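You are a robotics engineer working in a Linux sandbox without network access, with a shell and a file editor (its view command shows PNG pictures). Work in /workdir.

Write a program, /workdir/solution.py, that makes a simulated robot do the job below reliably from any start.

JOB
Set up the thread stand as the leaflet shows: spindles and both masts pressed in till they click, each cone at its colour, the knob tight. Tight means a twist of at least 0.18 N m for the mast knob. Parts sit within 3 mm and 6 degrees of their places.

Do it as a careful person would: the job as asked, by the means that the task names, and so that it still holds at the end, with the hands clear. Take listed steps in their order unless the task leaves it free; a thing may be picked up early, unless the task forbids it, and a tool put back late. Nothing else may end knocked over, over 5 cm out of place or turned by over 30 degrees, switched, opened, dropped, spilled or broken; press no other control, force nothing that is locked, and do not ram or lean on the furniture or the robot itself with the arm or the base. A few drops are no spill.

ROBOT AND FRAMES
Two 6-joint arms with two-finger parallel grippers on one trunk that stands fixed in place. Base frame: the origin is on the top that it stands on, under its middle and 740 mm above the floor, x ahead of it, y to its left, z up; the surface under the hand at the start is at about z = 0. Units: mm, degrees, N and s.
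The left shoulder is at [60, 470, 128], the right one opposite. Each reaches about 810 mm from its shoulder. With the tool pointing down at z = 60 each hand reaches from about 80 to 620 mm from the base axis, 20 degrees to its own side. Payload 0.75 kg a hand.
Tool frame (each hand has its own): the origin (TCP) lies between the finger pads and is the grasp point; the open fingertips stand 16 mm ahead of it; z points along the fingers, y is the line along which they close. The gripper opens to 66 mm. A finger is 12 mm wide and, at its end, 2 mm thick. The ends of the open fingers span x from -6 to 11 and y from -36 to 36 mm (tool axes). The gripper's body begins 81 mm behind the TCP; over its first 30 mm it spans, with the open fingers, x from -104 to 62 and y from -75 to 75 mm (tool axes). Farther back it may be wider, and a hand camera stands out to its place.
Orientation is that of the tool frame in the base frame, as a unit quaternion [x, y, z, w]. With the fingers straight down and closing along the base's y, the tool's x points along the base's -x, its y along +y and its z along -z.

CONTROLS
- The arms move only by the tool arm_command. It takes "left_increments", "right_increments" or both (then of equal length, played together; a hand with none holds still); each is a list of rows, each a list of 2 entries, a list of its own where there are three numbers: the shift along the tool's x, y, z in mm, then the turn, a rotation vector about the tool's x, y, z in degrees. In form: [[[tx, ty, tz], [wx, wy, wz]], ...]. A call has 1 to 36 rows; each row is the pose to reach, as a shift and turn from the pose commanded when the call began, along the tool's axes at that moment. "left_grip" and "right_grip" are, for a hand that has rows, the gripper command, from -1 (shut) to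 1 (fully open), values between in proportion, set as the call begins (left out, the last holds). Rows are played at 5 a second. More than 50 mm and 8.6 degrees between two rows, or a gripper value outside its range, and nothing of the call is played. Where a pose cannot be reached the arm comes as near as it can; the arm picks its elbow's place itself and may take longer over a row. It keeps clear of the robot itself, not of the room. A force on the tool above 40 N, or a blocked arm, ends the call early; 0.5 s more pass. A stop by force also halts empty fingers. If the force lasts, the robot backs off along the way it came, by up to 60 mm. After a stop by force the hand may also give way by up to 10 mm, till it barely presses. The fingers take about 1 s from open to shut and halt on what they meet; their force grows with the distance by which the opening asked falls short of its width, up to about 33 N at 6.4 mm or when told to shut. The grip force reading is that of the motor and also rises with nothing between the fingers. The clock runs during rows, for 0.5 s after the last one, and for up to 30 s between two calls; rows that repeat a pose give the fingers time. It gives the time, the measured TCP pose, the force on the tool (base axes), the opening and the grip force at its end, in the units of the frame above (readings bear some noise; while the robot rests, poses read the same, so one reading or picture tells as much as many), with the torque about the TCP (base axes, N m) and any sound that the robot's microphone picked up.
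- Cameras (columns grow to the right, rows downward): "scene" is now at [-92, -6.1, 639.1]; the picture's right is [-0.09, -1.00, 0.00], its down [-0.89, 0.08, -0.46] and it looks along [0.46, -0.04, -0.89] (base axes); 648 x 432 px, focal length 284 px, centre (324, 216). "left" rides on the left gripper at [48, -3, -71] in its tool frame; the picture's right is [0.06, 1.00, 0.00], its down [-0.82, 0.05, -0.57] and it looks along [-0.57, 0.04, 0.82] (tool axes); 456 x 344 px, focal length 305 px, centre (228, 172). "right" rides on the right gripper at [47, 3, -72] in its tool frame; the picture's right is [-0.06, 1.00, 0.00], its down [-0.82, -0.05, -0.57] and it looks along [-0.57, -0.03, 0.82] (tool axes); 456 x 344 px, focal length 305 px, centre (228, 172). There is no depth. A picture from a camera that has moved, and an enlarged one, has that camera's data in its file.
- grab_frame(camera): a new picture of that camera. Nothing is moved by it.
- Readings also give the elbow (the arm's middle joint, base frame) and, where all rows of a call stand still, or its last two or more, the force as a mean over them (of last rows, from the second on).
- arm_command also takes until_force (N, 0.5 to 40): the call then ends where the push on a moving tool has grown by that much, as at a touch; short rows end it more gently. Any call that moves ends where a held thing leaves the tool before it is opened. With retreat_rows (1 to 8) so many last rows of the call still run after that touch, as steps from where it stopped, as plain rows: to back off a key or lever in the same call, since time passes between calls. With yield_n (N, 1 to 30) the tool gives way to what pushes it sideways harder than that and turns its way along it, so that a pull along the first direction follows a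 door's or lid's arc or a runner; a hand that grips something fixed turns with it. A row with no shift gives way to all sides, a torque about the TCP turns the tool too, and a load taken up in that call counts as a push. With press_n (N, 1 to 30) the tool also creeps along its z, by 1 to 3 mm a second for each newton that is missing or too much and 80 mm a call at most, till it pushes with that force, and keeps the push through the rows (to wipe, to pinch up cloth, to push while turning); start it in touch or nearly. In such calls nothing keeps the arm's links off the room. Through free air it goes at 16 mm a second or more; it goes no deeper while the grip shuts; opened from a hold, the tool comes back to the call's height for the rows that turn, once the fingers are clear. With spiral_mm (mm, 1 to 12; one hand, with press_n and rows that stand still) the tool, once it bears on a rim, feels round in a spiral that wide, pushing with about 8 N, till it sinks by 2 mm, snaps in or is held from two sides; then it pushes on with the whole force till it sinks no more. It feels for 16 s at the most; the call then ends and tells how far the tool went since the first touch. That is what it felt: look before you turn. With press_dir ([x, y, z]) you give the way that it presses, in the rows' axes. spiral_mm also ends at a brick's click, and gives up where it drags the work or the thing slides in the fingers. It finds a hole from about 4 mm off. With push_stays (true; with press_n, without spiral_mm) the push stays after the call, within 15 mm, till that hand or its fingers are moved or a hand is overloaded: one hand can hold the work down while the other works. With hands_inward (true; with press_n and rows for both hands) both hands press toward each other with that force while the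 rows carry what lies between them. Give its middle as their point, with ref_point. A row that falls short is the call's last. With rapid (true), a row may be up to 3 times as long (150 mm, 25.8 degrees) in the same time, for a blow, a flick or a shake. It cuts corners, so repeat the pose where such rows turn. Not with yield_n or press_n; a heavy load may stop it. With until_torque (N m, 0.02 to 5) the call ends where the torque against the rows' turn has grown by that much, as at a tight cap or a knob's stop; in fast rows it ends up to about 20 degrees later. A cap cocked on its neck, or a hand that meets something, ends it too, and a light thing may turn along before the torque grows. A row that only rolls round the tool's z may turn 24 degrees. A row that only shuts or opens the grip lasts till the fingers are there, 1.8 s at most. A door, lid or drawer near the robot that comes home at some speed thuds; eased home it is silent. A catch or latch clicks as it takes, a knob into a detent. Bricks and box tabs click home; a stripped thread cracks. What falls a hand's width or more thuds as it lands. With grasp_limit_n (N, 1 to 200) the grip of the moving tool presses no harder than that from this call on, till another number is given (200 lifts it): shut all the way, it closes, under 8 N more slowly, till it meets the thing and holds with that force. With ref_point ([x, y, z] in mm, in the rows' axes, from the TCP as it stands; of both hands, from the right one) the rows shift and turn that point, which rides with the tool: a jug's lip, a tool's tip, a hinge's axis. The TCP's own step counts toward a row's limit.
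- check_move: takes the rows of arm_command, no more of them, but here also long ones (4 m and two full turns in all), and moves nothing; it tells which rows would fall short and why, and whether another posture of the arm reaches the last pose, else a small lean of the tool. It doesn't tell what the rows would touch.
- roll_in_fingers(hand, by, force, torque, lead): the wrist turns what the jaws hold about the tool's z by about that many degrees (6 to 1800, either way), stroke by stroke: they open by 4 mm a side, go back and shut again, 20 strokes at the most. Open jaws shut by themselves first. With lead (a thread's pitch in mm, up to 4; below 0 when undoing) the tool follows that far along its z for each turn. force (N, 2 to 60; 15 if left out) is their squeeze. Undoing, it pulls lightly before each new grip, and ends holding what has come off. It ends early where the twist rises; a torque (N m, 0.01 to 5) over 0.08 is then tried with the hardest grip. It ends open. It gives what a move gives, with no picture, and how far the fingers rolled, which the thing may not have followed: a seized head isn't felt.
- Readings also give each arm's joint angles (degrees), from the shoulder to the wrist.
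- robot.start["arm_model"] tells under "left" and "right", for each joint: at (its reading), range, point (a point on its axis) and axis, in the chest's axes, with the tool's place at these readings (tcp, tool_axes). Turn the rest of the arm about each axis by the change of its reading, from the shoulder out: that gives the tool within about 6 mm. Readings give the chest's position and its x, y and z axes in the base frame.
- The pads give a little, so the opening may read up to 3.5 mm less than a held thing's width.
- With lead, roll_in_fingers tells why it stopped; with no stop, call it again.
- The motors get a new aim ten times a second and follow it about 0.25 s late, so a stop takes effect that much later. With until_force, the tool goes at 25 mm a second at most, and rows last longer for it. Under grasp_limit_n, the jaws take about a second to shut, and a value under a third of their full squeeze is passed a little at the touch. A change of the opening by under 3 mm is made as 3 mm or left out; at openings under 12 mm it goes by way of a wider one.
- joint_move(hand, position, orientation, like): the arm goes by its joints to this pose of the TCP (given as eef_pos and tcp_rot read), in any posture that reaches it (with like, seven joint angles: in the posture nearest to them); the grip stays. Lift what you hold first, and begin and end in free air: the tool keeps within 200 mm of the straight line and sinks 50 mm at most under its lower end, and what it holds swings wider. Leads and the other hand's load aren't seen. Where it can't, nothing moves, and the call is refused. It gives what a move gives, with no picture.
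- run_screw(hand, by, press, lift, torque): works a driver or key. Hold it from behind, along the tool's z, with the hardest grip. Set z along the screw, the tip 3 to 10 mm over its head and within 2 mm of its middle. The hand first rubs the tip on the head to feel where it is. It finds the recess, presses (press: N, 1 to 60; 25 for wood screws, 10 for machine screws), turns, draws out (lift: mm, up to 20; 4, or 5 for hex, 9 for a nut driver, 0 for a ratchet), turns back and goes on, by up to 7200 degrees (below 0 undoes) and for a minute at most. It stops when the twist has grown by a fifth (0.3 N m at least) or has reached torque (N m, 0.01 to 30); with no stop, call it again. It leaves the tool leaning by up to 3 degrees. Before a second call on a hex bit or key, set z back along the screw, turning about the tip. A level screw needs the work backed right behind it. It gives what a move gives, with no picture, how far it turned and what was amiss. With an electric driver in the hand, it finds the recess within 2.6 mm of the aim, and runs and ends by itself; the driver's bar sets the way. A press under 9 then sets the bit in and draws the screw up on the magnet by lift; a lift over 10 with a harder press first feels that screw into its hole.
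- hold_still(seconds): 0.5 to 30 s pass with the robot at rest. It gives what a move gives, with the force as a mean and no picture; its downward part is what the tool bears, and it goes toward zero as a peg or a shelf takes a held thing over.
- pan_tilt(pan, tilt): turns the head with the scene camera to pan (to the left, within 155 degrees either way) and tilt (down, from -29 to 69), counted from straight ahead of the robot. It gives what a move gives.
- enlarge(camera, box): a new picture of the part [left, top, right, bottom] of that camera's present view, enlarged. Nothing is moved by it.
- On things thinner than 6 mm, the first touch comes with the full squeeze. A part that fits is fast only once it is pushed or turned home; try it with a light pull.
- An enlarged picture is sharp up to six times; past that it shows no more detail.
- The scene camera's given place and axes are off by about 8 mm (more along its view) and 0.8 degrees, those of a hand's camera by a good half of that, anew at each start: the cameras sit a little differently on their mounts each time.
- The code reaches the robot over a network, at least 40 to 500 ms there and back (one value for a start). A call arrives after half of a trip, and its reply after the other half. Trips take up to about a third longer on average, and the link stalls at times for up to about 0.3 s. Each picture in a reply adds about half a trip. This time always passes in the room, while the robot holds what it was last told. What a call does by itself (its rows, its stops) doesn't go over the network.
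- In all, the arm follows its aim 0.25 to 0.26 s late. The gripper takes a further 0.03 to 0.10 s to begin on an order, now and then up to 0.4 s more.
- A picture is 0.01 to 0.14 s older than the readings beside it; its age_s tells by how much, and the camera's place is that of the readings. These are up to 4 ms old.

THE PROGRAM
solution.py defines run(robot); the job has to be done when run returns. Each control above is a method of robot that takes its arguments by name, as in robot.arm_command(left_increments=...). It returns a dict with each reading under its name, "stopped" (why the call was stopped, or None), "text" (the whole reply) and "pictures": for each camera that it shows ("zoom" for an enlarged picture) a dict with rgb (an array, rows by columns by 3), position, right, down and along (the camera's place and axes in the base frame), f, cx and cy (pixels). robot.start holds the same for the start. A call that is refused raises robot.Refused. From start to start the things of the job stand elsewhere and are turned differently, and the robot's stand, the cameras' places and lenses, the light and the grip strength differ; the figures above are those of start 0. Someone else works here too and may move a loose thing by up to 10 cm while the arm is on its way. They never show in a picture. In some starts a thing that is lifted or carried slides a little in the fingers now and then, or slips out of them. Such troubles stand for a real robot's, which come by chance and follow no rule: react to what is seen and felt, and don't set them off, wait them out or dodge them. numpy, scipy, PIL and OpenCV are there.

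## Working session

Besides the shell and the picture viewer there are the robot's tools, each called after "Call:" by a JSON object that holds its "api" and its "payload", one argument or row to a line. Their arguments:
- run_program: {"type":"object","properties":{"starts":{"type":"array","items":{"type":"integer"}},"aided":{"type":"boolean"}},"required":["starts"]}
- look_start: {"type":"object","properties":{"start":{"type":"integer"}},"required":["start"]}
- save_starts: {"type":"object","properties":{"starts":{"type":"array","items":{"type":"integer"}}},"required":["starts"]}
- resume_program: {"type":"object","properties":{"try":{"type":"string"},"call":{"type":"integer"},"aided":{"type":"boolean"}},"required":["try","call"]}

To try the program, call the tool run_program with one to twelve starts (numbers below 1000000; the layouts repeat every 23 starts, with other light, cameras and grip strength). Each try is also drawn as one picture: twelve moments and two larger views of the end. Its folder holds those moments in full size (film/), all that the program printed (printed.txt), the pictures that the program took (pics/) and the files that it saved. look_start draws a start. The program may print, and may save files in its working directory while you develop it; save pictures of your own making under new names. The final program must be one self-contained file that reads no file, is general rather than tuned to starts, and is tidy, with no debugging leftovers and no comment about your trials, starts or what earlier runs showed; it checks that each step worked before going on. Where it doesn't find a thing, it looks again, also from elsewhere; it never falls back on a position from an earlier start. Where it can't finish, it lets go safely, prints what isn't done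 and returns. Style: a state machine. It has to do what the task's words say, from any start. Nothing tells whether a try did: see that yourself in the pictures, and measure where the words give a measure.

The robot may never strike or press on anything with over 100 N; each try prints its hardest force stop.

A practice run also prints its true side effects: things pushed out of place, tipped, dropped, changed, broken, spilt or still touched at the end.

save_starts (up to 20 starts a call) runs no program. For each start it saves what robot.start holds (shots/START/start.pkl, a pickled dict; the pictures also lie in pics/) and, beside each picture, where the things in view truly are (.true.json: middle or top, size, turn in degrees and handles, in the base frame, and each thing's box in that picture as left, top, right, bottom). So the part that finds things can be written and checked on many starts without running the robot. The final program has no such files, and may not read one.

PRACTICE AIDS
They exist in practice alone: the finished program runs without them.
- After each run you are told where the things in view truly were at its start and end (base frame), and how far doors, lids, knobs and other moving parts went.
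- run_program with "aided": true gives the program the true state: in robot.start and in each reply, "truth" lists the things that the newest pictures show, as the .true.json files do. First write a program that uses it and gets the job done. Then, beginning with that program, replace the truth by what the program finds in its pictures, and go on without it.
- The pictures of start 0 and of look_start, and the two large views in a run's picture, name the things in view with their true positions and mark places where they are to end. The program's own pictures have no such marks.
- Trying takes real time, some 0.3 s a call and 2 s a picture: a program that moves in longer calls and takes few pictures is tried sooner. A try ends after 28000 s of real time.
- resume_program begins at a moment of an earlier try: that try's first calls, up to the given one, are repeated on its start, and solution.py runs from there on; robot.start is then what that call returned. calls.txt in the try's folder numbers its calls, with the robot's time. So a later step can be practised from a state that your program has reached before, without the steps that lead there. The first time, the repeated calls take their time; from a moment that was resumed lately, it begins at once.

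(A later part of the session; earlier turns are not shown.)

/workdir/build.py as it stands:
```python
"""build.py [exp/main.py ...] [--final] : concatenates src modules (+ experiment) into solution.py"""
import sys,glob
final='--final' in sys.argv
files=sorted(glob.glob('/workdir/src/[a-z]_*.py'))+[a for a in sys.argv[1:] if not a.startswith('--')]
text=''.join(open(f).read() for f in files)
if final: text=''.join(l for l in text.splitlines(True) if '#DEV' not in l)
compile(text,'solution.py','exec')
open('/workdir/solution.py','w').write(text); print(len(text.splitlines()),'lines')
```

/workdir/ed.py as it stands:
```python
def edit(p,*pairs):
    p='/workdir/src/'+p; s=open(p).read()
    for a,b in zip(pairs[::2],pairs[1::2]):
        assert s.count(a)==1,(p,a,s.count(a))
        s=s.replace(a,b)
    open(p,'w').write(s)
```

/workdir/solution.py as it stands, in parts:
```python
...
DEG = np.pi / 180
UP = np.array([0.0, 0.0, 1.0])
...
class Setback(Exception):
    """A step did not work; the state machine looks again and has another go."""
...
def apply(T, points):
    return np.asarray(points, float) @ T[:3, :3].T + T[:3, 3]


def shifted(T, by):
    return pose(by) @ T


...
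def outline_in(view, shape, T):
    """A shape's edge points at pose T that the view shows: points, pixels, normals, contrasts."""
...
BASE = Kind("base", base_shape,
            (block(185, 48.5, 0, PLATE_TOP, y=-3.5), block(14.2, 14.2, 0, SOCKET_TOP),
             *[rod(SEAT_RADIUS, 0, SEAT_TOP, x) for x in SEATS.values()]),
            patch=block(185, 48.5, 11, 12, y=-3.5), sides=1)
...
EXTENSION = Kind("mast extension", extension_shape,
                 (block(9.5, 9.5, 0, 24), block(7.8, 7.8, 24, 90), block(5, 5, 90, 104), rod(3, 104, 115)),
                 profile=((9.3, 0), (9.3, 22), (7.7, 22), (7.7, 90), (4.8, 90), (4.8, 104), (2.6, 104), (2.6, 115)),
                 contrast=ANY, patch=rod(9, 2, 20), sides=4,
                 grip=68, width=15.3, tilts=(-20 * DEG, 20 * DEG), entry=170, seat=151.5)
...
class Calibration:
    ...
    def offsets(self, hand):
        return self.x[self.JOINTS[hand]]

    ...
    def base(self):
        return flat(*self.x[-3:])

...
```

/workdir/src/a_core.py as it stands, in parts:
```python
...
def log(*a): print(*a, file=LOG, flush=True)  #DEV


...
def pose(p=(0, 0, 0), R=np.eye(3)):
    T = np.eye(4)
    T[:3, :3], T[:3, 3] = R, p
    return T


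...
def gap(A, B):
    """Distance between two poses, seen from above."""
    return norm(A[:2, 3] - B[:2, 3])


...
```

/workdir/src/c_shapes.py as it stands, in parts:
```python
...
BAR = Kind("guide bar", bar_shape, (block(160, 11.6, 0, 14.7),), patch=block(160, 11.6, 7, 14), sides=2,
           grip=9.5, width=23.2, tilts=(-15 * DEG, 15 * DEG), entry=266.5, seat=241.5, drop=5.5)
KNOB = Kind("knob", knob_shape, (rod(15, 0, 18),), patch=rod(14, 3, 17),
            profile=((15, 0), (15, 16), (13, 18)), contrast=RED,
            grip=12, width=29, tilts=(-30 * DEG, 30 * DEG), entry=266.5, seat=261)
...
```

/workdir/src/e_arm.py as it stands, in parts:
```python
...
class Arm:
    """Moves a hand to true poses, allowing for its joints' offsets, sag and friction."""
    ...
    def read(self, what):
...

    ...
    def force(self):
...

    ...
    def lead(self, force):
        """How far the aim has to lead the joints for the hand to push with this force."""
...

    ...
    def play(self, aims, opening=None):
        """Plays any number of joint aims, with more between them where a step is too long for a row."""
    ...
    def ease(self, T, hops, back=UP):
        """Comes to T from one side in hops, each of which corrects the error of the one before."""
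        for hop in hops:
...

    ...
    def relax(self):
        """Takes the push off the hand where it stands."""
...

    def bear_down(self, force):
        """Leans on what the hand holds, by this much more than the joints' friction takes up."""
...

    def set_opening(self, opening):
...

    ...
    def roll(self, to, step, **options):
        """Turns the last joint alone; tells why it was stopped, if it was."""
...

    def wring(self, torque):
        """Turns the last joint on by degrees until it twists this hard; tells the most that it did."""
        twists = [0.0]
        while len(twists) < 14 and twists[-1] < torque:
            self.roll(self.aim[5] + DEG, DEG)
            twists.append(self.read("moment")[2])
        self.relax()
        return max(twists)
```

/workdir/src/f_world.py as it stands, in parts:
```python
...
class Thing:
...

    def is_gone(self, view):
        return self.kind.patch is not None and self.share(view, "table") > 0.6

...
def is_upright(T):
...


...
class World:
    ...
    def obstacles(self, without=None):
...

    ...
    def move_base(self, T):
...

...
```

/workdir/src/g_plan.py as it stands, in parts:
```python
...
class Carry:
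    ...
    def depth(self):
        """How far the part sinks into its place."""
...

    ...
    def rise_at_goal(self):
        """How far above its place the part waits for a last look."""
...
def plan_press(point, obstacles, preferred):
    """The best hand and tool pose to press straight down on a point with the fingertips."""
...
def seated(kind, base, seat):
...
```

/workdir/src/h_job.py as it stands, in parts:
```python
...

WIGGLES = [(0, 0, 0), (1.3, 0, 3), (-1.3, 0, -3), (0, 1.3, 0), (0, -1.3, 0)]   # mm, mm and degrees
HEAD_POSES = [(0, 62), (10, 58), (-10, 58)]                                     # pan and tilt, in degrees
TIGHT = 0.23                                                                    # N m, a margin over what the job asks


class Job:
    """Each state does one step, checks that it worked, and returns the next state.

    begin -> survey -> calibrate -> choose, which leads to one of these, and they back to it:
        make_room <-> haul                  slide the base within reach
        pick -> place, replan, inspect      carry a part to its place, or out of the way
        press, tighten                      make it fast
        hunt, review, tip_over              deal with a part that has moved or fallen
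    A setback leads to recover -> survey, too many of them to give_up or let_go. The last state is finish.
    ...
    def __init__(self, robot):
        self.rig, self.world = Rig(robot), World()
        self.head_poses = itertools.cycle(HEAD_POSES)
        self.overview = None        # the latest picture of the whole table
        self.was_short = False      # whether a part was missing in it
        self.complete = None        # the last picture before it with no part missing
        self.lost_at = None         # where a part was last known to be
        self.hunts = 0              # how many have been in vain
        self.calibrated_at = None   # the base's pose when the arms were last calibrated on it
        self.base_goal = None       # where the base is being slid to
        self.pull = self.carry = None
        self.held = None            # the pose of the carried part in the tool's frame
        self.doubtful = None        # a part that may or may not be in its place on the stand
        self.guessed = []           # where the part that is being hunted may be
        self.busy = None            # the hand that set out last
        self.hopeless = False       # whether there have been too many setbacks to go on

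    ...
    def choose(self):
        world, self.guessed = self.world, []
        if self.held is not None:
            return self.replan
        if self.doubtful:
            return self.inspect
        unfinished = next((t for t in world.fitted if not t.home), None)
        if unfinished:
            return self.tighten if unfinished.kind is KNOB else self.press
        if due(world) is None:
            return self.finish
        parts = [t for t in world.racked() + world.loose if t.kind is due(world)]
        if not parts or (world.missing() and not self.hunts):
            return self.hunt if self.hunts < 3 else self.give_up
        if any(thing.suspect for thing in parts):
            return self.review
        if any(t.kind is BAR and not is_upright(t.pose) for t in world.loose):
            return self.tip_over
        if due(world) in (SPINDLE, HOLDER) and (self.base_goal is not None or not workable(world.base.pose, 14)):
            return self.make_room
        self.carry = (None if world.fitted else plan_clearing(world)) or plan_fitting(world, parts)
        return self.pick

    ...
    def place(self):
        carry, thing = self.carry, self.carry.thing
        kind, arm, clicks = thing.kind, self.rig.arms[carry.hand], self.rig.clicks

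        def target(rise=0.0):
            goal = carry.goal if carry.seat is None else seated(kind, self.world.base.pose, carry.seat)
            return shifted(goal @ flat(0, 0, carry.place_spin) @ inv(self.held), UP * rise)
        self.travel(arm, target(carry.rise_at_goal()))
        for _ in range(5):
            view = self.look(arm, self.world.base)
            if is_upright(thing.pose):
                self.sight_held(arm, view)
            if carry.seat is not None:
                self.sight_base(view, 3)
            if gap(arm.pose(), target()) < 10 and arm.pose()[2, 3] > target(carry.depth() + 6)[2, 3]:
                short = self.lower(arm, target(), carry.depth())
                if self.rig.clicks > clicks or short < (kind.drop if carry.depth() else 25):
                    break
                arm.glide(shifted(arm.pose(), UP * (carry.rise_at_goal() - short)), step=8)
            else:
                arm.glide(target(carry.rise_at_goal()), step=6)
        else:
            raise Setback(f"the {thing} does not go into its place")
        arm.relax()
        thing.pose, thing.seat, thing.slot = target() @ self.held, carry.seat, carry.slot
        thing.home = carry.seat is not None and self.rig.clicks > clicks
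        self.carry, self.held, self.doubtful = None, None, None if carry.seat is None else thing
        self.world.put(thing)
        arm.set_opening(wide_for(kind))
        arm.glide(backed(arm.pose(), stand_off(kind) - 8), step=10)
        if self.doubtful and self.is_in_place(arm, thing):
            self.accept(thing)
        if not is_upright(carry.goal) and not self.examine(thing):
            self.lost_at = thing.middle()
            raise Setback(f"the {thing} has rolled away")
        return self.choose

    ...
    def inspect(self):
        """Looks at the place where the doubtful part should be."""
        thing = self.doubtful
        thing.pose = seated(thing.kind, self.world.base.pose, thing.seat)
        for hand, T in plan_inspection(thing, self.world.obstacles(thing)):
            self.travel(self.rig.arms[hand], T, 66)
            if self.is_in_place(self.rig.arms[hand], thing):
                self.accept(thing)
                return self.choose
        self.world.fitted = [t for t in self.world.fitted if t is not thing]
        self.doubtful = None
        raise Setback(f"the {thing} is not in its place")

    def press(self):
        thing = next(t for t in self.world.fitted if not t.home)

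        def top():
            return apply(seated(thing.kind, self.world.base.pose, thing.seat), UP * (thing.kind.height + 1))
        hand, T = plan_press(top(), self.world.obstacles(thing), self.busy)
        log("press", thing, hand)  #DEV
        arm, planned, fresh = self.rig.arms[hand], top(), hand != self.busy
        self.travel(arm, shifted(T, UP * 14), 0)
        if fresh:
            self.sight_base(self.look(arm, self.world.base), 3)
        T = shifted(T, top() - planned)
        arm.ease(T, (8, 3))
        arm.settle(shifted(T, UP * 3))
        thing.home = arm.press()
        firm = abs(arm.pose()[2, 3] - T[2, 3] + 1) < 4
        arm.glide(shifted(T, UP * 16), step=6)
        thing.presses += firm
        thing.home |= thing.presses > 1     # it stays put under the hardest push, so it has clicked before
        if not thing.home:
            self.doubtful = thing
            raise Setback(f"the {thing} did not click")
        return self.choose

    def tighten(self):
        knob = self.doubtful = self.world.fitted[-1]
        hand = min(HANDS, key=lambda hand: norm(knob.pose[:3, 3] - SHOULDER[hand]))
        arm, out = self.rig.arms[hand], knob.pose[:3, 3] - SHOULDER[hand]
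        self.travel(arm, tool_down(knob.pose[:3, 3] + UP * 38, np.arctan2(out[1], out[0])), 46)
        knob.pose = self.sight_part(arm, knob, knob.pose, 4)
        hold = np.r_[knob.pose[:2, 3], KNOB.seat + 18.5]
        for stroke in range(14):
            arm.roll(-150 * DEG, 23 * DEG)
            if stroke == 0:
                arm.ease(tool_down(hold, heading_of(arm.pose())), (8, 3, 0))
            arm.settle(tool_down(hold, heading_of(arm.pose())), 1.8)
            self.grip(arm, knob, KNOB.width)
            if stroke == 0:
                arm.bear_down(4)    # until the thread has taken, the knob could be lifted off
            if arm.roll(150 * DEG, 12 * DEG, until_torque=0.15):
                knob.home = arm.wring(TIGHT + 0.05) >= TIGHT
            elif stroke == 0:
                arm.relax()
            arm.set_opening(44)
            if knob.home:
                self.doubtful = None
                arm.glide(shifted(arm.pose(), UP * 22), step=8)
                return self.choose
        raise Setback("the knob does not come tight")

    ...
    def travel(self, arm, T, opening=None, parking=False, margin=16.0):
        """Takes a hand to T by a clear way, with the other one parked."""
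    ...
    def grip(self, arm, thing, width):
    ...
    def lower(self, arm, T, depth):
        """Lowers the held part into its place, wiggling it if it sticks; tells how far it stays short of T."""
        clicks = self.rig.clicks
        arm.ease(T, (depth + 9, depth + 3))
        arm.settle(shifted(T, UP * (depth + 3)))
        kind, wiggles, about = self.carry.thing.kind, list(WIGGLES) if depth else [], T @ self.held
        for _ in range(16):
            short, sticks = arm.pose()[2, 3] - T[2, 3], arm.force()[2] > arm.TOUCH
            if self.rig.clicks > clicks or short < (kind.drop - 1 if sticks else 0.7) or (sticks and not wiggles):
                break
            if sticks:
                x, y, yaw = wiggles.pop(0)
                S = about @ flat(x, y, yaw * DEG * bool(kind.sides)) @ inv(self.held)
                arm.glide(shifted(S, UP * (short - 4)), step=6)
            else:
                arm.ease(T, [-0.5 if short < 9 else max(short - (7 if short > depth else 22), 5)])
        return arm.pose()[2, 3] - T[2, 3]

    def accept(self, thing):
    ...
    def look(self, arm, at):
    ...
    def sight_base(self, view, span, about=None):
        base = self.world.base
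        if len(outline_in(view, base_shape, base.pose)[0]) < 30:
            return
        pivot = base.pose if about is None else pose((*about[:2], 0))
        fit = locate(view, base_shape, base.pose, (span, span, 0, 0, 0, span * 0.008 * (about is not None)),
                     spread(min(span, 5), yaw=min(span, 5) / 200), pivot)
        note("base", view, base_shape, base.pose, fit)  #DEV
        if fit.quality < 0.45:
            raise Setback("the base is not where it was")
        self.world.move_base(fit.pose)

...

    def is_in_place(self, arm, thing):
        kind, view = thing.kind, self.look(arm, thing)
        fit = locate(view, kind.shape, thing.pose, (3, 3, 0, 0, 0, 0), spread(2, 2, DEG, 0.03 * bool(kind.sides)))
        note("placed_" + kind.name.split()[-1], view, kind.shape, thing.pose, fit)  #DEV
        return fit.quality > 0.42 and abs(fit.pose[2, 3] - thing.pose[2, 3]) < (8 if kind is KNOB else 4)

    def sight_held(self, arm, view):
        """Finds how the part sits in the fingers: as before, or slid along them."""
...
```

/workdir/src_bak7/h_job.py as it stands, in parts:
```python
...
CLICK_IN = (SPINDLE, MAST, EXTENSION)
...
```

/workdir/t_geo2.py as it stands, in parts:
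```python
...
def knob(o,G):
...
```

```bash
cd /workdir && rm -rf src_bak15 && cp -r src src_bak15 && python3 - <<'EOF'
from ed import edit
edit('h_job.py',
'''WIGGLES = [(0, 0, 0), (1.3, 0, 3), (-1.3, 0, -3), (0, 1.3, 0), (0, -1.3, 0)]   # mm, mm and degrees
HEAD_POSES = [(0, 62), (10, 58), (-10, 58)]                                     # pan and tilt, in degrees
TIGHT = 0.23                                                                    # N m, a margin over what the job asks
''',
'''HEAD_POSES = [(0, 62), (10, 58), (-10, 58)]     # pan and tilt, in degrees
TIGHT = 0.23                                    # N m, a margin over what the job asks


def wiggles(attempt):
    """Where to try a part that sticks, in mm, mm and degrees from its place: near it, then on wider rings."""
    if attempt % 3 == 0:
        return [(0, 0, 0), (1.3, 0, 3), (-1.3, 0, -3), (0, 1.3, 0), (0, -1.3, 0)]
    radius, count = (2.0, 7) if attempt % 3 == 1 else (3.2, 10)
    angles = attempt + np.arange(count) * 2 * np.pi / count
    return [(0, 0, 0)] + [(radius * np.cos(a), radius * np.sin(a), 2 * (-1) ** i) for i, a in enumerate(angles)]
''',
'''        self.hopeless = False       # whether''',
'''        self.clicks = 0             # how many had been heard and not undone when the last step was chosen
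        self.hopeless = False       # whether''',
'''        world, self.guessed = self.world, []
        if self.held is not None:
''',
'''        world, self.guessed = self.world, []
        if self.rig.clicks < self.clicks:
            for thing in [t for t in world.fitted if t.kind in CLICK_IN][-1:]:
                thing.home, thing.presses = False, 0
        self.clicks = self.rig.clicks
        if self.held is not None:
''',
'''        self.travel(arm, target(carry.rise_at_goal()))
        for _ in range(5):
            view = self.look(arm, self.world.base)
            if is_upright(thing.pose):
                self.sight_held(arm, view)
            if carry.seat is not None:
                self.sight_base(view, 3)
            if gap(arm.pose(), target()) < 10 and arm.pose()[2, 3] > target(carry.depth() + 6)[2, 3]:
                short = self.lower(arm, target(), carry.depth())
                if self.rig.clicks > clicks''',
'''        self.travel(arm, target(carry.rise_at_goal()))
        on_top = kind in (BAR, KNOB) and carry.seat is not None
        for _ in range(5):
            view = self.look(arm, self.world.fitted[-1] if on_top else self.world.base)
            if is_upright(thing.pose):
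                self.sight_held(arm, view)
            if on_top:
                self.sight_top(view)
            elif carry.seat is not None:
                self.sight_base(view, 3)
            if gap(arm.pose(), target()) < 10 and arm.pose()[2, 3] > target(carry.depth() + 6)[2, 3]:
                short = self.lower(arm, target(), carry.depth())
                if self.rig.clicks > clicks''',
)
EOF
grep -n "tries" src/*.py; grep -n "class Carry" -A75 src/g_plan.py
```

```text
src/g_plan.py:153:    tries: int = 0
src/h_job.py:267:        carry.tries += 1
src/h_job.py:268:        if carry.tries > 2 or not carry.plan_placing(self.world.obstacles()):
140:class Carry:
141-    """One hand takes a thing and sets it down at goal: on the stand at seat, in the rack, or on the table."""
142-
143-    thing: Thing
144-    goal: np.ndarray
145-    seat: float
146-    hand: str
147-    tilt: float
148-    cost: float = 0.0
149-    pick_tilt: float = 0.0
150-    pick_spin: float = 0.0
151-    place_spin: float = 0.0
152-    slot: tuple = None
153-    tries: int = 0
154-
155-    def depth(self):
156-        """How far the part sinks into its place."""
157-        kind = self.thing.kind
158-        return RACK.height - self.slot[2] if self.slot else 0 if self.seat is None else kind.entry - kind.seat
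159-
160-    def rise_at_pick(self):
161-        return 35 if self.thing.pose[2, 3] > 2 else 20
162-
163-    def rise_at_goal(self):
164-        """How far above its place the part waits for a last look."""
165-        return self.depth() + (24 if self.goal[2, 3] < 100 else 14)
166-
167-    def plan_placing(self, obstacles):
168-        cost, self.place_spin = best_spin(self.hand, self.thing.kind, self.goal, self.tilt,
169-                                          self.rise_at_goal(), obstacles)
170-        self.cost += cost
171-        return cost < np.inf
172-
173-
174-def tilts_for(thing, goal):
175-    """How the hand may be tilted on a part as it sets it down and as it takes it: (tilt, cost, tilt).
176-
177-    The table leaves room to turn a fallen part by little over a right angle; it drops the rest of the way.
178-    """
179-    if is_upright(thing.pose):
180-        low, high = thing.kind.tilts
181-        return [(tilt, (tilt / (30 * DEG)) ** 2, tilt) for tilt in TILTS if low - 1e-6 < tilt < high + 1e-6]
182-    before, after = lean_of(thing.pose), lean_of(goal)
183-    mean, rest = (before + after) / 2, max(before - after - 94 * DEG, 0) / 2
184-    return [(side * (mean + more - rest), (more / (25 * DEG)) ** 2, side * (mean + more + rest))
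185-            for more in np.array([0, 4, -4, 8, -8, 20, -20, 35, -35]) * DEG for side in (1, -1) if rest < 11 * DEG]
186-
187-
188-def plan_carry(thing, goal, seat, obstacles):
189-    """The best way for one hand to carry a thing to goal; None if there is none."""
190-    kind, best = thing.kind, None
191-    for tilts, hand in itertools.product(tilts_for(thing, goal), HANDS):
192-        carry = Carry(thing, goal, seat, hand, *tilts)
193-        plan_picking = functools.partial(best_spin, hand, kind, thing.pose, carry.pick_tilt,
194-                                         carry.rise_at_pick(), obstacles)
195-        if (best and best.cost < carry.cost) or not (is_upright(thing.pose) or plan_picking()[0] < np.inf):
196-            continue
197-        if not carry.plan_placing(obstacles):
198-            continue
199-        roll = inverse(hand, grasp(goal, kind, carry.place_spin, carry.tilt))[5]
200-        cost, carry.pick_spin = plan_picking(lambda T: 0.05 * abs(inverse(hand, T)[5] - roll))
201-        carry.cost += cost
202-        if carry.cost < (best.cost if best else np.inf):
203-            best = carry
204-    return best
205-
206-
207-def plan_press(point, obstacles, preferred):
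208-    """The best hand and tool pose to press straight down on a point with the fingertips."""
209-    options = []
210-    for hand, tilt, heading in itertools.product(HANDS, TILTS[:3], HEADINGS):
211-        T = tool_down((0, 0, 0), heading, tilt)
212-        T = shifted(T, point - apply(T, TIPS))
213-        above = shifted(T, UP * 14)
214-        if joint_margin(inverse(hand, above)) > 2 * DEG and joint_margin(inverse(hand, T)) > 2 * DEG:
215-            out = T[:2, 3] - SHOULDER[hand][:2]
```

```bash
cd /workdir && python3 - <<'EOF'
from ed import edit
edit('g_plan.py', '''    tries: int = 0
''', '''    tries: int = 0      # how often it has been planned anew
    lowerings: int = 0  # how often the part has been lowered
''')
edit('h_job.py',
'''        on_top = kind in (BAR, KNOB) and carry.seat is not None
        for _ in range(5):
            view = self.look(arm, self.world.fitted[-1] if on_top else self.world.base)
            if is_upright(thing.pose):
                self.sight_held(arm, view)
            if on_top:
                self.sight_top(view)
            elif carry.seat is not None:
                self.sight_base(view, 3)
            if gap(arm.pose(), target()) < 10 and arm.pose()[2, 3] > target(carry.depth() + 6)[2, 3]:
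                short = self.lower(arm, target(), carry.depth())
                if self.rig.clicks > clicks''',
'''        support = self.world.fitted[-1] if kind in (BAR, KNOB) and carry.seat is not None else self.world.base
        for _ in range(5):
            view = self.look(arm, support)
            if is_upright(thing.pose):
                self.sight_held(arm, view)
            if carry.seat is not None and support.kind is BASE:
                self.sight_base(view, 3)
            elif support.kind is BAR and support.shows_in(view) and not self.is_in_place(view, support):
                raise Setback(f"the {support} is not where it was")
            if gap(arm.pose(), target()) < 10 and arm.pose()[2, 3] > target(carry.depth() + 6)[2, 3]:
                self.lower(arm, target(), carry.depth())
                if support.kind is BAR and is_upright(thing.pose):  # the stud may have pushed it up the fingers
                    self.sight_held(arm, self.look(arm, thing))
                short = arm.pose()[2, 3] - target()[2, 3]
                if self.rig.clicks > clicks''',
'''        if self.doubtful and self.is_in_place(arm, thing):
''','''        if self.doubtful and self.is_in_place(self.look(arm, thing), thing):
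''',
'''            if self.is_in_place(self.rig.arms[hand], thing):
''','''            if self.is_in_place(self.look(self.rig.arms[hand], thing), thing):
''',
'''        thing = next(t for t in self.world.fitted if not t.home)

        def top():
            return apply(seated(thing.kind, self.world.base.pose, thing.seat), UP * (thing.kind.height + 1))
        hand, T = plan_press(top(), self.world.obstacles(thing), self.busy)
''','''        thing = next(t for t in self.world.fitted if not t.home)
        highest = max((t for t in self.world.fitted if t.seat == thing.seat), key=lambda t: t.kind.seat + t.kind.height)

        def top():
            return apply(seated(highest.kind, self.world.base.pose, thing.seat), UP * (highest.kind.height + 1))
        hand, T = plan_press(top(), self.world.obstacles(highest), self.busy)
''',
'''            self.grip(arm, knob, KNOB.width)
            if stroke == 0:
                arm.bear_down(4)    # until the thread has taken, the knob could be lifted off
            if arm.roll(150 * DEG, 12 * DEG, until_torque=0.15):
                knob.home = arm.wring(TIGHT + 0.05) >= TIGHT
            elif stroke == 0:
                arm.relax()
            arm.set_opening(44)
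''','''            self.grip(arm, knob, KNOB.width)
            arm.bear_down(1 if stroke else 4)   # a hand that creeps up would lift the knob off, or part the masts
            resists = arm.roll(150 * DEG, 12 * DEG, until_torque=0.15)
            if self.rig.clicks < self.clicks:
                raise Setback("the masts have come apart")
            knob.home = bool(resists) and arm.wring(TIGHT + 0.05) >= TIGHT
            arm.relax()
            arm.set_opening(44)
''',
'''        """Lowers the held part into its place, wiggling it if it sticks; tells how far it stays short of T."""
''','''        """Lowers the held part into its place, wiggling it if it sticks."""
''',
'''        kind, wiggles, about = self.carry.thing.kind, list(WIGGLES) if depth else [], T @ self.held
        for _ in range(16):
            short, sticks = arm.pose()[2, 3] - T[2, 3], arm.force()[2] > arm.TOUCH
            if self.rig.clicks > clicks or short < (kind.drop - 1 if sticks else 0.7) or (sticks and not wiggles):
                break
            if sticks:
                x, y, yaw = wiggles.pop(0)
''','''        kind, offsets, about = self.carry.thing.kind, wiggles(self.carry.lowerings) if depth else [], T @ self.held
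        self.carry.lowerings += 1
        for _ in range(16 + len(offsets)):
            short, sticks = arm.pose()[2, 3] - T[2, 3], arm.force()[2] > arm.TOUCH
            if self.rig.clicks > clicks or short < (kind.drop - 1 if sticks else 0.7) or (sticks and not offsets):
                break
            if sticks:
                x, y, yaw = offsets.pop(0)
''',
'''                arm.ease(T, [-0.5 if short < 9 else max(short - (7 if short > depth else 22), 5)])
        return arm.pose()[2, 3] - T[2, 3]
''','''                arm.ease(T, [-0.5 if short < 9 else max(short - (7 if short > depth else 22), 5)])
''',
'''        if len(outline_in(view, base_shape, base.pose)[0]) < 30:
''','''        if not base.shows_in(view):
''',
'''    def is_in_place(self, arm, thing):
        kind, view = thing.kind, self.look(arm, thing)
''','''    def is_in_place(self, view, thing):
        """Whether a part is seen on the stand. One high on the mast also tells where to aim the next."""
        kind = thing.kind
''',
'''        return fit.quality > 0.42 and abs(fit.pose[2, 3] - thing.pose[2, 3]) < (8 if kind is KNOB else 4)
''','''        error = (fit.pose - thing.pose)[:3, 3]
        is_there = fit.quality > 0.42 and abs(error[2]) < (8 if kind is KNOB else 4)
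        if is_there and kind in (EXTENSION, BAR):
            self.world.move_base(shifted(self.world.base.pose, error * (1, 1, 0)))
        return is_there
''')
edit('e_arm.py','''            twists.append(self.read("moment")[2])
        self.relax()
''','''            twists.append(self.read("moment")[2])
''')
edit('f_world.py','''    def is_gone(self, view):
''','''    def shows_in(self, view):
        """Whether enough of its outline is in view to find it by."""
        return len(outline_in(view, self.kind.shape, self.pose)[0]) >= 30

    def is_gone(self, view):
''')
EOF
python3 build.py && python3 -c "import solution" && awk 'length>120 && !/#DEV/' solution.py; grep -n "def place" -A48 src/h_job.py
```

```text
2744 lines
222:    def place(self):
223-        carry, thing = self.carry, self.carry.thing
224-        kind, arm, clicks = thing.kind, self.rig.arms[carry.hand], self.rig.clicks
225-
226-        def target(rise=0.0):
227-            goal = carry.goal if carry.seat is None else seated(kind, self.world.base.pose, carry.seat)
228-            return shifted(goal @ flat(0, 0, carry.place_spin) @ inv(self.held), UP * rise)
229-        self.travel(arm, target(carry.rise_at_goal()))
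230-        support = self.world.fitted[-1] if kind in (BAR, KNOB) and carry.seat is not None else self.world.base
231-        for _ in range(5):
232-            view = self.look(arm, support)
233-            if is_upright(thing.pose):
234-                self.sight_held(arm, view)
235-            if carry.seat is not None and support.kind is BASE:
236-                self.sight_base(view, 3)
237-            elif support.kind is BAR and support.shows_in(view) and not self.is_in_place(view, support):
238-                raise Setback(f"the {support} is not where it was")
239-            if gap(arm.pose(), target()) < 10 and arm.pose()[2, 3] > target(carry.depth() + 6)[2, 3]:
240-                self.lower(arm, target(), carry.depth())
241-                if support.kind is BAR and is_upright(thing.pose):  # the stud may have pushed it up the fingers
242-                    self.sight_held(arm, self.look(arm, thing))
243-                short = arm.pose()[2, 3] - target()[2, 3]
244-                if self.rig.clicks > clicks or short < (kind.drop if carry.depth() else 25):
245-                    break
246-                arm.glide(shifted(arm.pose(), UP * (carry.rise_at_goal() - short)), step=8)
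247-            else:
248-                arm.glide(target(carry.rise_at_goal()), step=6)
249-        else:
250-            raise Setback(f"the {thing} does not go into its place")
251-        arm.relax()
252-        thing.pose, thing.seat, thing.slot = target() @ self.held, carry.seat, carry.slot
253-        thing.home = carry.seat is not None and self.rig.clicks > clicks
254-        self.carry, self.held, self.doubtful = None, None, None if carry.seat is None else thing
255-        self.world.put(thing)
256-        arm.set_opening(wide_for(kind))
257-        arm.glide(backed(arm.pose(), stand_off(kind) - 8), step=10)
258-        if self.doubtful and self.is_in_place(self.look(arm, thing), thing):
259-            self.accept(thing)
260-        if not is_upright(carry.goal) and not self.examine(thing):
261-            self.lost_at = thing.middle()
262-            raise Setback(f"the {thing} has rolled away")
263-        return self.choose
264-
265-    def replan(self):
266-        """Finds another way to set down the part in hand: where it was going, else where it came from."""
267-        carry, thing = self.carry, self.carry.thing
268-        if carry.seat is not None:
269-            carry.goal = seated(thing.kind, self.world.base.pose, carry.seat)
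270-        carry.tries += 1
```

```bash
cd /workdir && ls runs/056_start173/st | tr '\n' ' ' | cut -c1-900; cp runs/056_start173/st/0466.pkl resume.pkl
```

```text
0000.pkl 0003.pkl 0039.pkl 0053.pkl 0065.pkl 0085.pkl 0093.pkl 0112.pkl 0122.pkl 0130.pkl 0143.pkl 0154.pkl 0162.pkl 0173.pkl 0185.pkl 0193.pkl 0203.pkl 0215.pkl 0225.pkl 0244.pkl 0252.pkl 0270.pkl 0278.pkl 0291.pkl 0299.pkl 0313.pkl 0323.pkl 0331.pkl 0341.pkl 0358.pkl 0366.pkl 0381.pkl 0389.pkl 0404.pkl 0416.pkl 0429.pkl 0437.pkl 0449.pkl 0458.pkl 0466.pkl 0481.pkl 0489.pkl 0491.pkl 0498.pkl 0500.pkl 0511.pkl 0519.pkl 0533.pkl 0541.pkl 0597.pkl 0599.pkl 0606.pkl 0672.pkl 0674.pkl 0681.pkl 0744.pkl 0746.pkl 0753.pkl 0761.pkl 0769.pkl 0839.pkl 0840.pkl 0847.pkl 0905.pkl 0907.pkl 0915.pkl 0925.pkl 0929.pkl 0931.pkl 0938.pkl 0982.pkl 0984.pkl 0991.pkl 1034.pkl 1036.pkl 1043.pkl 1086.pkl 1088.pkl 
```

Call:
{"api": "resume_program", "payload": {
  "try": "056_start173",
  "call": 466
}}

```text
start 173: the program ran to its end; ended at 1178 s after 126 calls; force stops 0; side effects: none; picture: runs/057_start173/film.png
truly, at the start (base frame, mm): thread stand base middle [323.0, -30.0, 20.0], turned -85.0 degrees; cone holder middle [51.0, -118.0, 16.0], turned 96.0 degrees; overlock cone middle [339.0, 237.0, 48.0], turned -58.0 degrees; cone holder middle [549.0, -245.0, 16.0], turned 82.0 degrees; overlock cone middle [141.0, 203.0, 48.0], turned -110.0 degrees; cone holder middle [129.0, -298.0, 16.0], turned -129.0 degrees; overlock cone middle [237.0, 293.0, 48.0], turned 43.0 degrees; cone holder middle [215.0, -332.0, 16.0], turned -87.0 degrees; overlock cone middle [134.0, 305.0, 48.0], turned 160.0 degrees; thread guide bar middle [161.0, -36.0, 7.0], turned 79.0 degrees;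 spindle middle [336.0, -276.0, 59.0], turned -83.0 degrees; spindle middle [341.0, -313.0, 59.0], turned -83.0 degrees; spindle middle [345.0, -351.0, 59.0], turned -83.0 degrees; spindle middle [350.0, -389.0, 59.0], turned -83.0 degrees; lower mast middle [354.0, -429.0, 83.0], turned -83.0 degrees; mast extension middle [272.0, -312.0, 58.0], turned -94.0 degrees
truly, at the end (base frame, mm): thread stand base middle [249.0, -85.0, 20.0], turned -107.0 degrees; overlock cone middle [294.0, 53.0, 75.0], turned -75.0 degrees; cone holder middle [209.0, -225.0, 39.0], turned 110.0 degrees; overlock cone middle [271.0, -31.0, 75.0], turned -154.0 degrees; overlock cone middle [233.0, -143.0, 75.0], turned 69.0 degrees; overlock cone middle [209.0, -225.0, 75.0], turned 172.0 degrees; thread guide bar middle [252.0, -86.0, 248.0], turned 73.0 degrees; lower mast middle [252.0, -86.0, 90.0], turned -17.0 degrees; mast extension middle [252.0, -86.0, 209.0], turned -107.0 degrees; mast knob middle [252.0, -86.0, 264.0], turned 26.0 degrees; spindle block middle [346.0, -353.0, 13.0], turned -84.0 degrees; leaflet middle [544.0, 190.0, 133.0], turned -101.0 degrees
The thread stand is set up.
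```

```bash
cd /workdir && cut -c1-170 runs/057_start173/log.txt | grep -v "opening" | head -130; cp runs/056_start165/st/0592.pkl resume.pkl
```

```text
== #466 place t=917
   #468 held_extension q=0.71 n=41 d [ 1.1  0.5  0.1  0.4 -0.7 -0.1] at [248.8 -88.3 183.5]
   #468 base q=1.00 n=30 d [-0.4  0.9  0.   0.   0.  -0.1] at [250.3 -88.5   0. ]
      glide [-0.78  0.18 -2.72] [-0.2  0.3 -0.1] z 255.6 [0.1, -0.2, 0.1]
      glide [-0.43 -1.04  1.84] [ 0.  -0.1  0.3] z 249.6 [2.8, 5.4, 1.5]
      glide [ 0.17 -0.16 -0.05] [ 0.  -0.3 -0. ] z 244.4 [1.1, 0.1, 4.4]
      glide [ 0.68 -0.54  0.78] [ 0.   0.2 -0.3] z 233.1 [1.8, 0.9, 1.5]
      glide [ 0.66 -0.26  2.47] [0.2 0.1 0.1] z 227.6 [1.3, -0.4, 12.5]
      glide [0.46 0.26 1.35] [0.2 0.  0.1] z 296.6 [-1.7, -3.2, -3.8]
   #477 placed_extension q=0.70 n=36 d [-1.  -1.7  1.   0.2  0.4 -0.3] at [251.6 -89.9 152.5]
== #477 choose t=937
== #477 press t=937
press mast extension right
      glide [ 0.61  0.44 -0.11] [-0.1 -0.2  0.1] z 291.5 [2.8, 5.2, 2.9]
      glide [ 0.18 -0.09  0.41] [-0.1 -0.2  0.1] z 286.5 [2.6, 4.4, 3.0]
      press 12 [-0.71 -0.2  -3.14] F [1.7, 2.3, 2.2]
      press 18 [-0.23 -0.95 -3.63] F [-0.1, 1.5, 9.7]
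      press 23 [-0.33 -1.38 -3.83] F [0.8, 1.8, 19.8]
      press 27 [-0.74 -1.02 -3.83] F [0.5, 1.8, 25.2]
      press 31 [-0.44 -1.02 -3.98] F [0.1, 0.0, 27.3]
      #486 arm_command ['heard: snap']
      press 34 [-0.89 -0.61 -4.75] F [-0.1, 0.1, 28.4]
      glide [-1.08  1.14  0.42] [-0.  -0.2  0.2] z 299.5 [-2.0, -5.5, -4.4]
== #488 choose t=956
== #488 pick t=956
pick guide bar [158.67 -39.28   0.  ] lean 0 to 0.0 [251.61 -89.94 241.5 ] lean 0 right tilt 0 0 cost 1.2
   #490 bar q=0.81 n=104 d [ 0.8  0.6  2.2 -0.  -0.1 -0. ] at [158.3 -38.3   2.2]
      glide [-0.45 -0.3  -1.9 ] [-0.3  0.1 -0. ] z 29.7 [0.4, 1.1, -0.2]
   #492 bar q=0.76 n=68 d [-0.2  0.   0.6  0.  -0.   0.1] at [158.2 -38.6   2.9]
      glide [-0.41 -0.81 -1.94] [ 0.2 -0.  -0.5] z 25.4 [0.4, 0.7, 0.9]
      glide [-0.17  1.2   1.41] [ 0.2 -0.2  0.2] z 21.4 [-0.9, -3.1, -0.1]
      glide [ 0.3   0.06 -1.17] [-0.1  0.2  0.2] z 21.4 [-0.5, 0.3, 1.0]
      held [ 0.76  0.77  1.89 -0.3  -0.17 -0.15]
      glide [ 0.45 -0.24 -1.02] [-0.3 -0.2 -0.2] z 39.5 [0.0, -0.8, -3.6]
== #497 place t=974
   #499 held_bar q=0.92 n=71 d [ 0.1  0.5  0.2 -0.1  0.1 -0.1] at [250.4 -91.9 281.1]
      glide [ 0.01 -0.93 -2.06] [-0.3  0.1 -0.1] z 291.9 [2.2, 4.2, 2.2]
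      glide [-0.08 -1.25  2.9 ] [ 0.3 -0.2 -0.1] z 285.9 [2.7, 4.2, 1.0]
      glide [-0.56  0.24 -0.29] [-0.  0.  0.] z 285.9 [-1.4, -1.6, 0.0]
      glide [ 0.05 -0.64 -0.47] [-0.   0.1 -0. ] z 278.6 [3.2, 5.2, 2.1]
      glide [ 0.32 -0.59  0.71] [ 0.1 -0.1 -0. ] z 262.9 [2.9, 4.7, 0.7]
      glide [ 0.49 -0.24  2.05] [ 0.3 -0.2  0.1] z 257.4 [2.5, 4.8, 2.4]
      glide [-0.02 -0.32  1.89] [ 0.2 -0.1  0.1] z 257.4 [-0.9, -1.6, 2.4]
      glide [ 0.09 -0.19  1.93] [ 0.2 -0.1  0.1] z 257.4 [-1.4, -0.9, 3.7]
      glide [0.09 0.19 1.9 ] [ 0.3 -0.2  0.1] z 257.4 [0.2, 1.2, 15.2]
      glide [ 0.61 -0.11 -1.86] [-0.2 -0.  -0.2] z 284.6 [-2.2, -4.1, -3.5]
   #512 placed_bar q=0.98 n=108 d [-1.4 -0.1  1.6 -0.1 -0.   0.1] at [251.2 -91.3 243.1]
== #512 choose t=997
== #512 pick t=997
pick knob [ 340.94 -505.95    0.  ] lean 0 to 0.0 [251.25 -91.3  261.  ] lean 0 right tilt 10 10 cost 0.5
   #514 knob q=0.78 n=51 d [-1.9  1.8 -2.4 -0.   0.   0. ] at [ 339.  -504.2   -2.4]
      glide [ 2.86  0.84 -0.43] [-0.1  0.2 -0.2] z 27.8 [1.1, 0.4, 1.7]
   #516 knob q=0.88 n=57 d [ 0.4  0.2 -0.7 -0.   0.1  0. ] at [ 339.4 -504.    -3.1]
      glide [-0.54 -0.55 -0.05] [-0.1 -0.  -0.1] z 22.3 [0.5, 0.2, 1.8]
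      glide [-0.04 -0.42  0.36] [-0.1 -0.1 -0. ] z 18.4 [0.8, -1.5, 1.6]
      held [ 0.26  0.26 -0.42  0.11  0.04 -0.41]
      glide [ 1.85 -0.12  1.51] [-0.2 -0.2  0.2] z 38.6 [0.0, -0.6, -3.9]
== #520 place t=1014
   #522 held_knob q=0.74 n=37 d [-0.2  0.6 -0.1 -0.   0.3  0. ] at [248.4 -91.1 280.5]
   #522 placed_bar q=1.00 n=69 d [ 0.5 -0.3  0.9  0.  -0.2 -0. ] at [251.7 -90.9 242.4]
      glide [-0.23 -1.55  0.42] [ 0.1 -0.1  0.2] z 297.3 [2.3, 3.6, 3.1]
      glide [0.73 0.02 0.89] [ 0.3 -0.1  0.1] z 291.3 [1.4, 2.8, 2.2]
      glide [0.34 0.35 1.34] [ 0.1 -0.1 -0.3] z 287.8 [1.8, 3.9, 2.7]
      glide [0.14 0.38 1.14] [ 0.1 -0.1 -0.3] z 282.3 [1.8, 5.1, 5.1]
   #527 held_knob q=0.92 n=47 d [ 0.3 -0.   0.5  0.1  0.2 -0. ] at [252.  -90.3 262.1]
      glide [ 0.43  0.25 -2.28] [-0.2  0.1  0. ] z 309.0 [-1.8, -3.6, -2.4]
   #531 placed_knob q=0.80 n=52 d [ 1.  -0.4  0.5  0.1  0.6  0. ] at [252.4 -90.1 261.5]
== #531 choose t=1033
== #531 tighten t=1033
   #533 knob q=0.76 n=50 d [ 1.4 -0.4  0.6  0.   0.  -0. ] at [252.5 -89.7 261.6]
      roll -149.4 lag -0.6 [251.36 -90.36 300.45] F [0.8, 1.4, 1.6] M [-0.08, 0.05, -0.01] 45.8
      glide [-0.4   0.63  1.39] [-0.2  0.1  0.2] z 287.5 [2.3, 5.2, 3.3]
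      glide [ 0.71 -0.35  1.03] [-0.3  0.2 -0.1] z 282.5 [1.9, 5.6, 3.2]
      glide [ 0.55 -0.26  1.59] [-0.3  0.2 -0.1] z 279.5 [3.1, 4.2, 3.4]
      bear [252.4  -90.04 280.68] [0.5, 1.7, 10.1]
      roll 149.3 lag 0.7 [252.52 -89.96 279.81] F [0.2, 0.6, 8.6] M [0.11, 0.16, 0.01] 28.1
      roll -149.3 lag -0.7 [252.04 -90.45 281.91] F [0.4, 0.6, -0.2] M [-0.01, -0.02, 0.02] 44.2
      glide [ 0.15 -0.94  1.08] [0.  0.1 0.3] z 279.5 [2.9, 4.6, 2.3]
      bear [251.98 -90.93 280.39] [1.5, 3.2, 6.1]
      roll 149.5 lag 0.5 [252.42 -90.97 279.63] F [1.9, 2.5, 7.6] M [0.11, 0.25, 0.02] 28.2
      roll -149.4 lag -0.6 [252.62 -91.97 280.12] F [-0.9, -1.9, -2.2] M [0.13, -0.02, 0.0] 44.2
      glide [-0.26 -0.93  0.78] [-0.   0.1  0.1] z 279.5 [-2.4, -3.9, -2.2]
      bear [252.59 -89.95 280.45] [0.7, -1.2, 3.4]
      roll 149.7 lag 0.3 [252.39 -90.19 279.67] F [1.7, 1.2, 7.3] M [-0.14, 0.3, 0.01] 28.6
      roll -149.0 lag -1.0 [252.08 -90.1  280.26] F [-0.7, -1.3, -1.2] M [0.06, 0.0, -0.02] 44.5
      bear [252.23 -90.21 280.24] [-2.0, -3.7, 0.1]
      roll 149.5 lag 0.5 [253.15 -90.1  279.52] F [-1.0, -3.7, 4.8] M [0.01, 0.08, 0.06] 28.6
      roll -149.0 lag -1.0 [252.37 -90.32 280.09] F [-1.1, -0.7, -1.3] M [0.0, 0.02, -0.02] 44.5
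      bear [252.53 -89.66 280.84] [-0.2, -0.5, 3.2]
      roll 149.6 lag 0.4 [253.11 -89.8  280.04] F [-1.2, -2.2, 1.1] M [0.1, 0.0, 0.05] 28.6
      roll -149.1 lag -0.9 [253.3  -89.46 279.47] F [0.4, -0.1, -0.8] M [0.04, -0.06, -0.01] 43.6
      bear [253.32 -89.51 279.59] [0.5, 0.4, 5.3]
      roll 149.5 lag 0.5 [252.64 -89.13 278.55] F [0.8, 0.3, 6.3] M [0.01, 0.24, 0.05] 28.6
      roll -149.3 lag -0.7 [251.77 -88.19 280.  ] F [0.3, 1.1, 1.3] M [-0.06, 0.04, 0.01] 43.6
      bear [253.04 -89.52 279.96] [-1.1, -3.2, 1.8]
      roll 149.6 lag 0.4 [252.91 -89.63 279.19] F [-1.8, -3.9, 0.7] M [0.16, 0.0, 0.01] 28.6
      roll -149.0 lag -1.0 [253.08 -89.46 280.47] F [1.2, 1.0, 0.1] M [-0.04, 0.07, 0.01] 44.5
      bear [253.34 -89.4  280.4 ] [-2.2, -3.6, -0.8]
      #584 arm_command ['stopped in row 6 (right hand): the torque grew by the amount asked; the commanded pose is now the measured one']
      roll -98.1 lag 0.0 [253.4  -89.79 280.31] F [-0.2, 0.1, 2.6] M [-0.19, -0.02, -0.27] 28.6
      roll -98.4 lag 1.3 [253.42 -89.88 280.32] F [-0.8, -3.1, -1.4] M [0.29, -0.1, -0.06] 28.6
      roll -98.2 lag 2.1 [253.23 -89.89 280.26] F [-1.3, -3.8, -0.1] M [-0.02, -0.03, 0.18] 28.6
      roll -97.8 lag 2.7 [253.14 -89.89 280.25] F [-0.9, -2.6, 0.1] M [-0.09, 0.06, 0.27] 28.6
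      roll -97.1 lag 3.0 [253.   -89.97 280.23] F [-1.0, -2.5, 0.2] M [-0.07, 0.05, 0.3] 28.6
      glide [-0.52 -1.44  3.92] [ 0.4 -0.1  1. ] z 302.4 [-1.6, -4.1, -3.7]
== #591 choose t=1170
== #591 finish t=1170
```

Call:
{"api": "resume_program", "payload": {
  "try": "056_start165",
  "call": 592
}}

```text
start 165: the program ran to its end; ended at 1336 s after 65 calls; force stops 0; side effects: none; picture: runs/058_start165/film.png
truly, at the start (base frame, mm): thread stand base middle [367.0, 70.0, 20.0], turned 93.0 degrees; cone holder middle [82.0, -250.0, 16.0], turned -122.0 degrees; overlock cone middle [318.0, 311.0, 48.0], turned -11.0 degrees; cone holder middle [138.0, -54.0, 16.0], turned -88.0 degrees; overlock cone middle [171.0, 254.0, 48.0], turned 131.0 degrees; cone holder middle [488.0, -454.0, 16.0], turned 68.0 degrees; overlock cone middle [356.0, 428.0, 48.0], turned 18.0 degrees; cone holder middle [541.0, -251.0, 16.0], turned 62.0 degrees; overlock cone middle [203.0, 371.0, 48.0], turned 53.0 degrees; thread guide bar middle [237.0, -10.0, 7.0], turned -89.0 degrees; spindle middle [306.0, -164.0, 59.0], turned -59.0 degrees; spindle middle [326.0, -197.0, 59.0], turned -59.0 degrees; spindle middle [346.0, -229.0, 59.0], turned -59.0 degrees; spindle middle [365.0, -262.0, 59.0], turned -59.0 degrees; lower mast middle [386.0, -296.0, 83.0], turned -59.0 degrees; mast extension middle [243.0, -232.0, 58.0], turned -53.0 degrees
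truly, at the end (base frame, mm): thread stand base middle [204.0, -51.0, 20.0], turned 48.0 degrees; overlock cone middle [103.0, -155.0, 75.0], turned -129.0 degrees; overlock cone middle [160.0, -93.0, 75.0], turned 179.0 degrees; overlock cone middle [243.0, -5.0, 75.0], turned -41.0 degrees; overlock cone middle [300.0, 58.0, 75.0], turned 85.0 degrees; thread guide bar middle [201.0, -49.0, 248.0], turned -133.0 degrees; lower mast middle [201.0, -49.0, 90.0], turned -42.0 degrees; mast extension middle [201.0, -49.0, 209.0], turned -42.0 degrees; mast knob middle [201.0, -49.0, 264.0], turned 151.0 degrees; spindle block middle [344.0, -233.0, 13.0], turned -58.0 degrees; leaflet middle [570.0, 224.0, 133.0], turned -86.0 degrees
The thread stand is set up.
```

```bash
cd /workdir && cut -c1-150 runs/058_start165/log.txt | grep -v "opening" | head -60
```

```text
== #592 tighten t=1188
   #594 knob q=0.71 n=47 d [ 0.8  0.1  1.2 -0.   0.   0. ] at [208.2 -55.2 262.2]
      roll -149.2 lag -0.8 [207.64 -55.26 297.03] F [0.4, -0.6, -0.3] M [-0.04, -0.01, 0.04] 45.6
      glide [-0.31 -0.19 -0.93] [-0.1 -0.2  0.4] z 287.5 [1.8, 6.1, 2.4]
      glide [ 0.51  0.29 -1.3 ] [ 0.1 -0.1  0.3] z 282.5 [2.3, 6.1, 2.8]
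      glide [ 0.31 -0.77 -0.97] [-0.  -0.1  0.3] z 279.5 [1.4, 5.4, 3.3]
      bear [208.22 -56.28 278.51] [1.1, 3.2, 15.2]
      roll 149.2 lag 0.8 [207.68 -55.44 277.74] F [-0.6, 2.8, 14.7] M [-0.01, 0.02, -0.01] 28.0
      roll -149.5 lag -0.5 [207.88 -56.2  276.22] F [-1.4, -2.8, -2.6] M [0.09, -0.04, 0.01] 44.0
      glide [ 0.21 -0.64 -2.65] [-0.3  0.1  0.2] z 279.5 [-2.2, -6.0, -4.2]
      bear [207.83 -55.01 276.81] [1.6, 4.5, 12.7]
      roll 149.1 lag 0.9 [206.93 -55.02 276.03] F [-0.1, -1.9, 2.1] M [0.07, 0.21, 0.03] 28.0
      roll -149.4 lag -0.6 [207.6  -55.1  274.27] F [1.6, 4.7, 2.3] M [-0.06, 0.01, -0.03] 44.0
      glide [-0.06 -0.51 -2.13] [-0.2  0.   0.3] z 279.5 [-1.0, -4.8, -3.4]
      bear [208.02 -54.96 277.38] [0.6, 3.1, 13.1]
      roll 149.3 lag 0.7 [206.96 -55.31 276.53] F [0.2, 0.8, 3.3] M [0.04, 0.19, 0.04] 28.0
      roll -149.5 lag -0.5 [207.21 -56.32 274.77] F [0.2, -1.6, -1.4] M [0.0, 0.03, 0.02] 44.0
      glide [ 0.34  0.67 -1.35] [-0.5 -0.1  0.3] z 279.5 [-2.1, -5.0, -2.9]
      bear [209.05 -54.01 278.26] [0.0, 2.0, 10.6]
      roll 149.4 lag 0.6 [206.93 -54.36 277.33] F [-0.9, 0.6, 3.6] M [-0.07, 0.24, 0.07] 28.0
      roll -149.9 lag -0.1 [207.42 -54.53 277.09] F [-0.8, -0.4, -0.4] M [0.04, -0.02, -0.04] 44.0
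      glide [-1.08  0.13 -0.9 ] [-0.  -0.3  0.2] z 279.5 [1.3, 6.3, 4.0]
      bear [207.59 -55.19 278.09] [0.7, 3.3, 11.0]
      roll 149.4 lag 0.6 [206.83 -55.37 277.21] F [1.6, 2.0, 10.2] M [-0.19, 0.19, 0.0] 28.0
      roll -149.2 lag -0.8 [207.23 -55.77 276.73] F [-0.8, -1.6, -1.7] M [0.08, -0.04, -0.01] 44.0
      glide [-0.46  0.18 -1.87] [-0.1 -0.2  0.5] z 279.5 [-1.9, -5.1, -3.5]
      bear [208.2  -54.41 278.09] [0.5, 3.0, 13.1]
      roll 149.5 lag 0.5 [206.95 -54.74 277.06] F [0.0, 0.5, 5.3] M [-0.13, 0.27, -0.02] 28.4
      roll -149.6 lag -0.4 [207.38 -54.78 276.13] F [1.2, 4.7, 2.1] M [-0.11, 0.0, 0.01] 44.4
      glide [-0.17 -0.51 -2.35] [-0.2 -0.1  0.2] z 279.5 [-0.3, 0.5, -1.5]
      bear [207.49 -55.93 278.17] [-0.8, -2.1, 0.2]
      roll 149.4 lag 0.6 [207.36 -55.03 277.14] F [-1.2, -3.6, -0.1] M [0.2, 0.0, 0.03] 28.4
      roll -149.0 lag -1.0 [207.57 -54.85 278.39] F [0.9, 1.6, 1.4] M [-0.03, 0.0, -0.02] 43.6
      bear [207.54 -54.99 278.26] [-0.4, -1.6, -0.1]
      #649 arm_command ['stopped in row 10 (right hand): the torque grew by the amount asked; the commanded pose is now the measured one']
      roll -62.0 lag 0.0 [207.71 -55.59 277.99] F [-0.8, 1.0, 2.8] M [-0.01, 0.01, -0.39] 28.8
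      roll -62.1 lag 1.1 [207.59 -55.6  277.96] F [-0.5, 0.4, 3.1] M [-0.06, 0.15, -0.17] 28.4
      roll -62.0 lag 2.0 [207.44 -55.79 278.03] F [-2.8, -3.9, -1.5] M [0.21, 0.0, 0.09] 28.4
      roll -61.9 lag 2.9 [207.56 -55.59 278.05] F [-1.1, -3.0, -1.0] M [0.17, -0.01, 0.16] 28.4
      roll -61.5 lag 3.5 [207.38 -55.58 278.04] F [0.7, -0.9, 0.3] M [-0.07, 0.17, 0.39] 28.4
      glide [-0.8  -1.89  3.42] [ 0.5 -0.1  1.2] z 300.8 [-1.0, -6.5, -4.3]
== #656 choose t=1329
== #656 finish t=1329
```

```bash
cd /workdir && python3 - <<'EOF'
from ed import edit
edit('h_job.py','KNOB.seat + 18.5]','KNOB.seat + 20]')
EOF
cat > exp/p1.py <<'EOF'

_bear = Arm.bear_down
_n = [0]
def _pull(self, force):
    _n[0] += 1
    if _n[0] == 4:
        for up in (4, 8, 12, 16, 20):
            c = self.rig.clicks
            self.play([self.aim + self.lead(UP * 6)] * 2)
            log("   PULL", self.pose()[:3, 3], self.read("wrist_force"))
            if self.rig.clicks < c: break
        self.relax()
    else:
        _bear(self, force)
Arm.bear_down = _pull
EOF
python3 build.py exp/p1.py
```

```text
2759 lines
```

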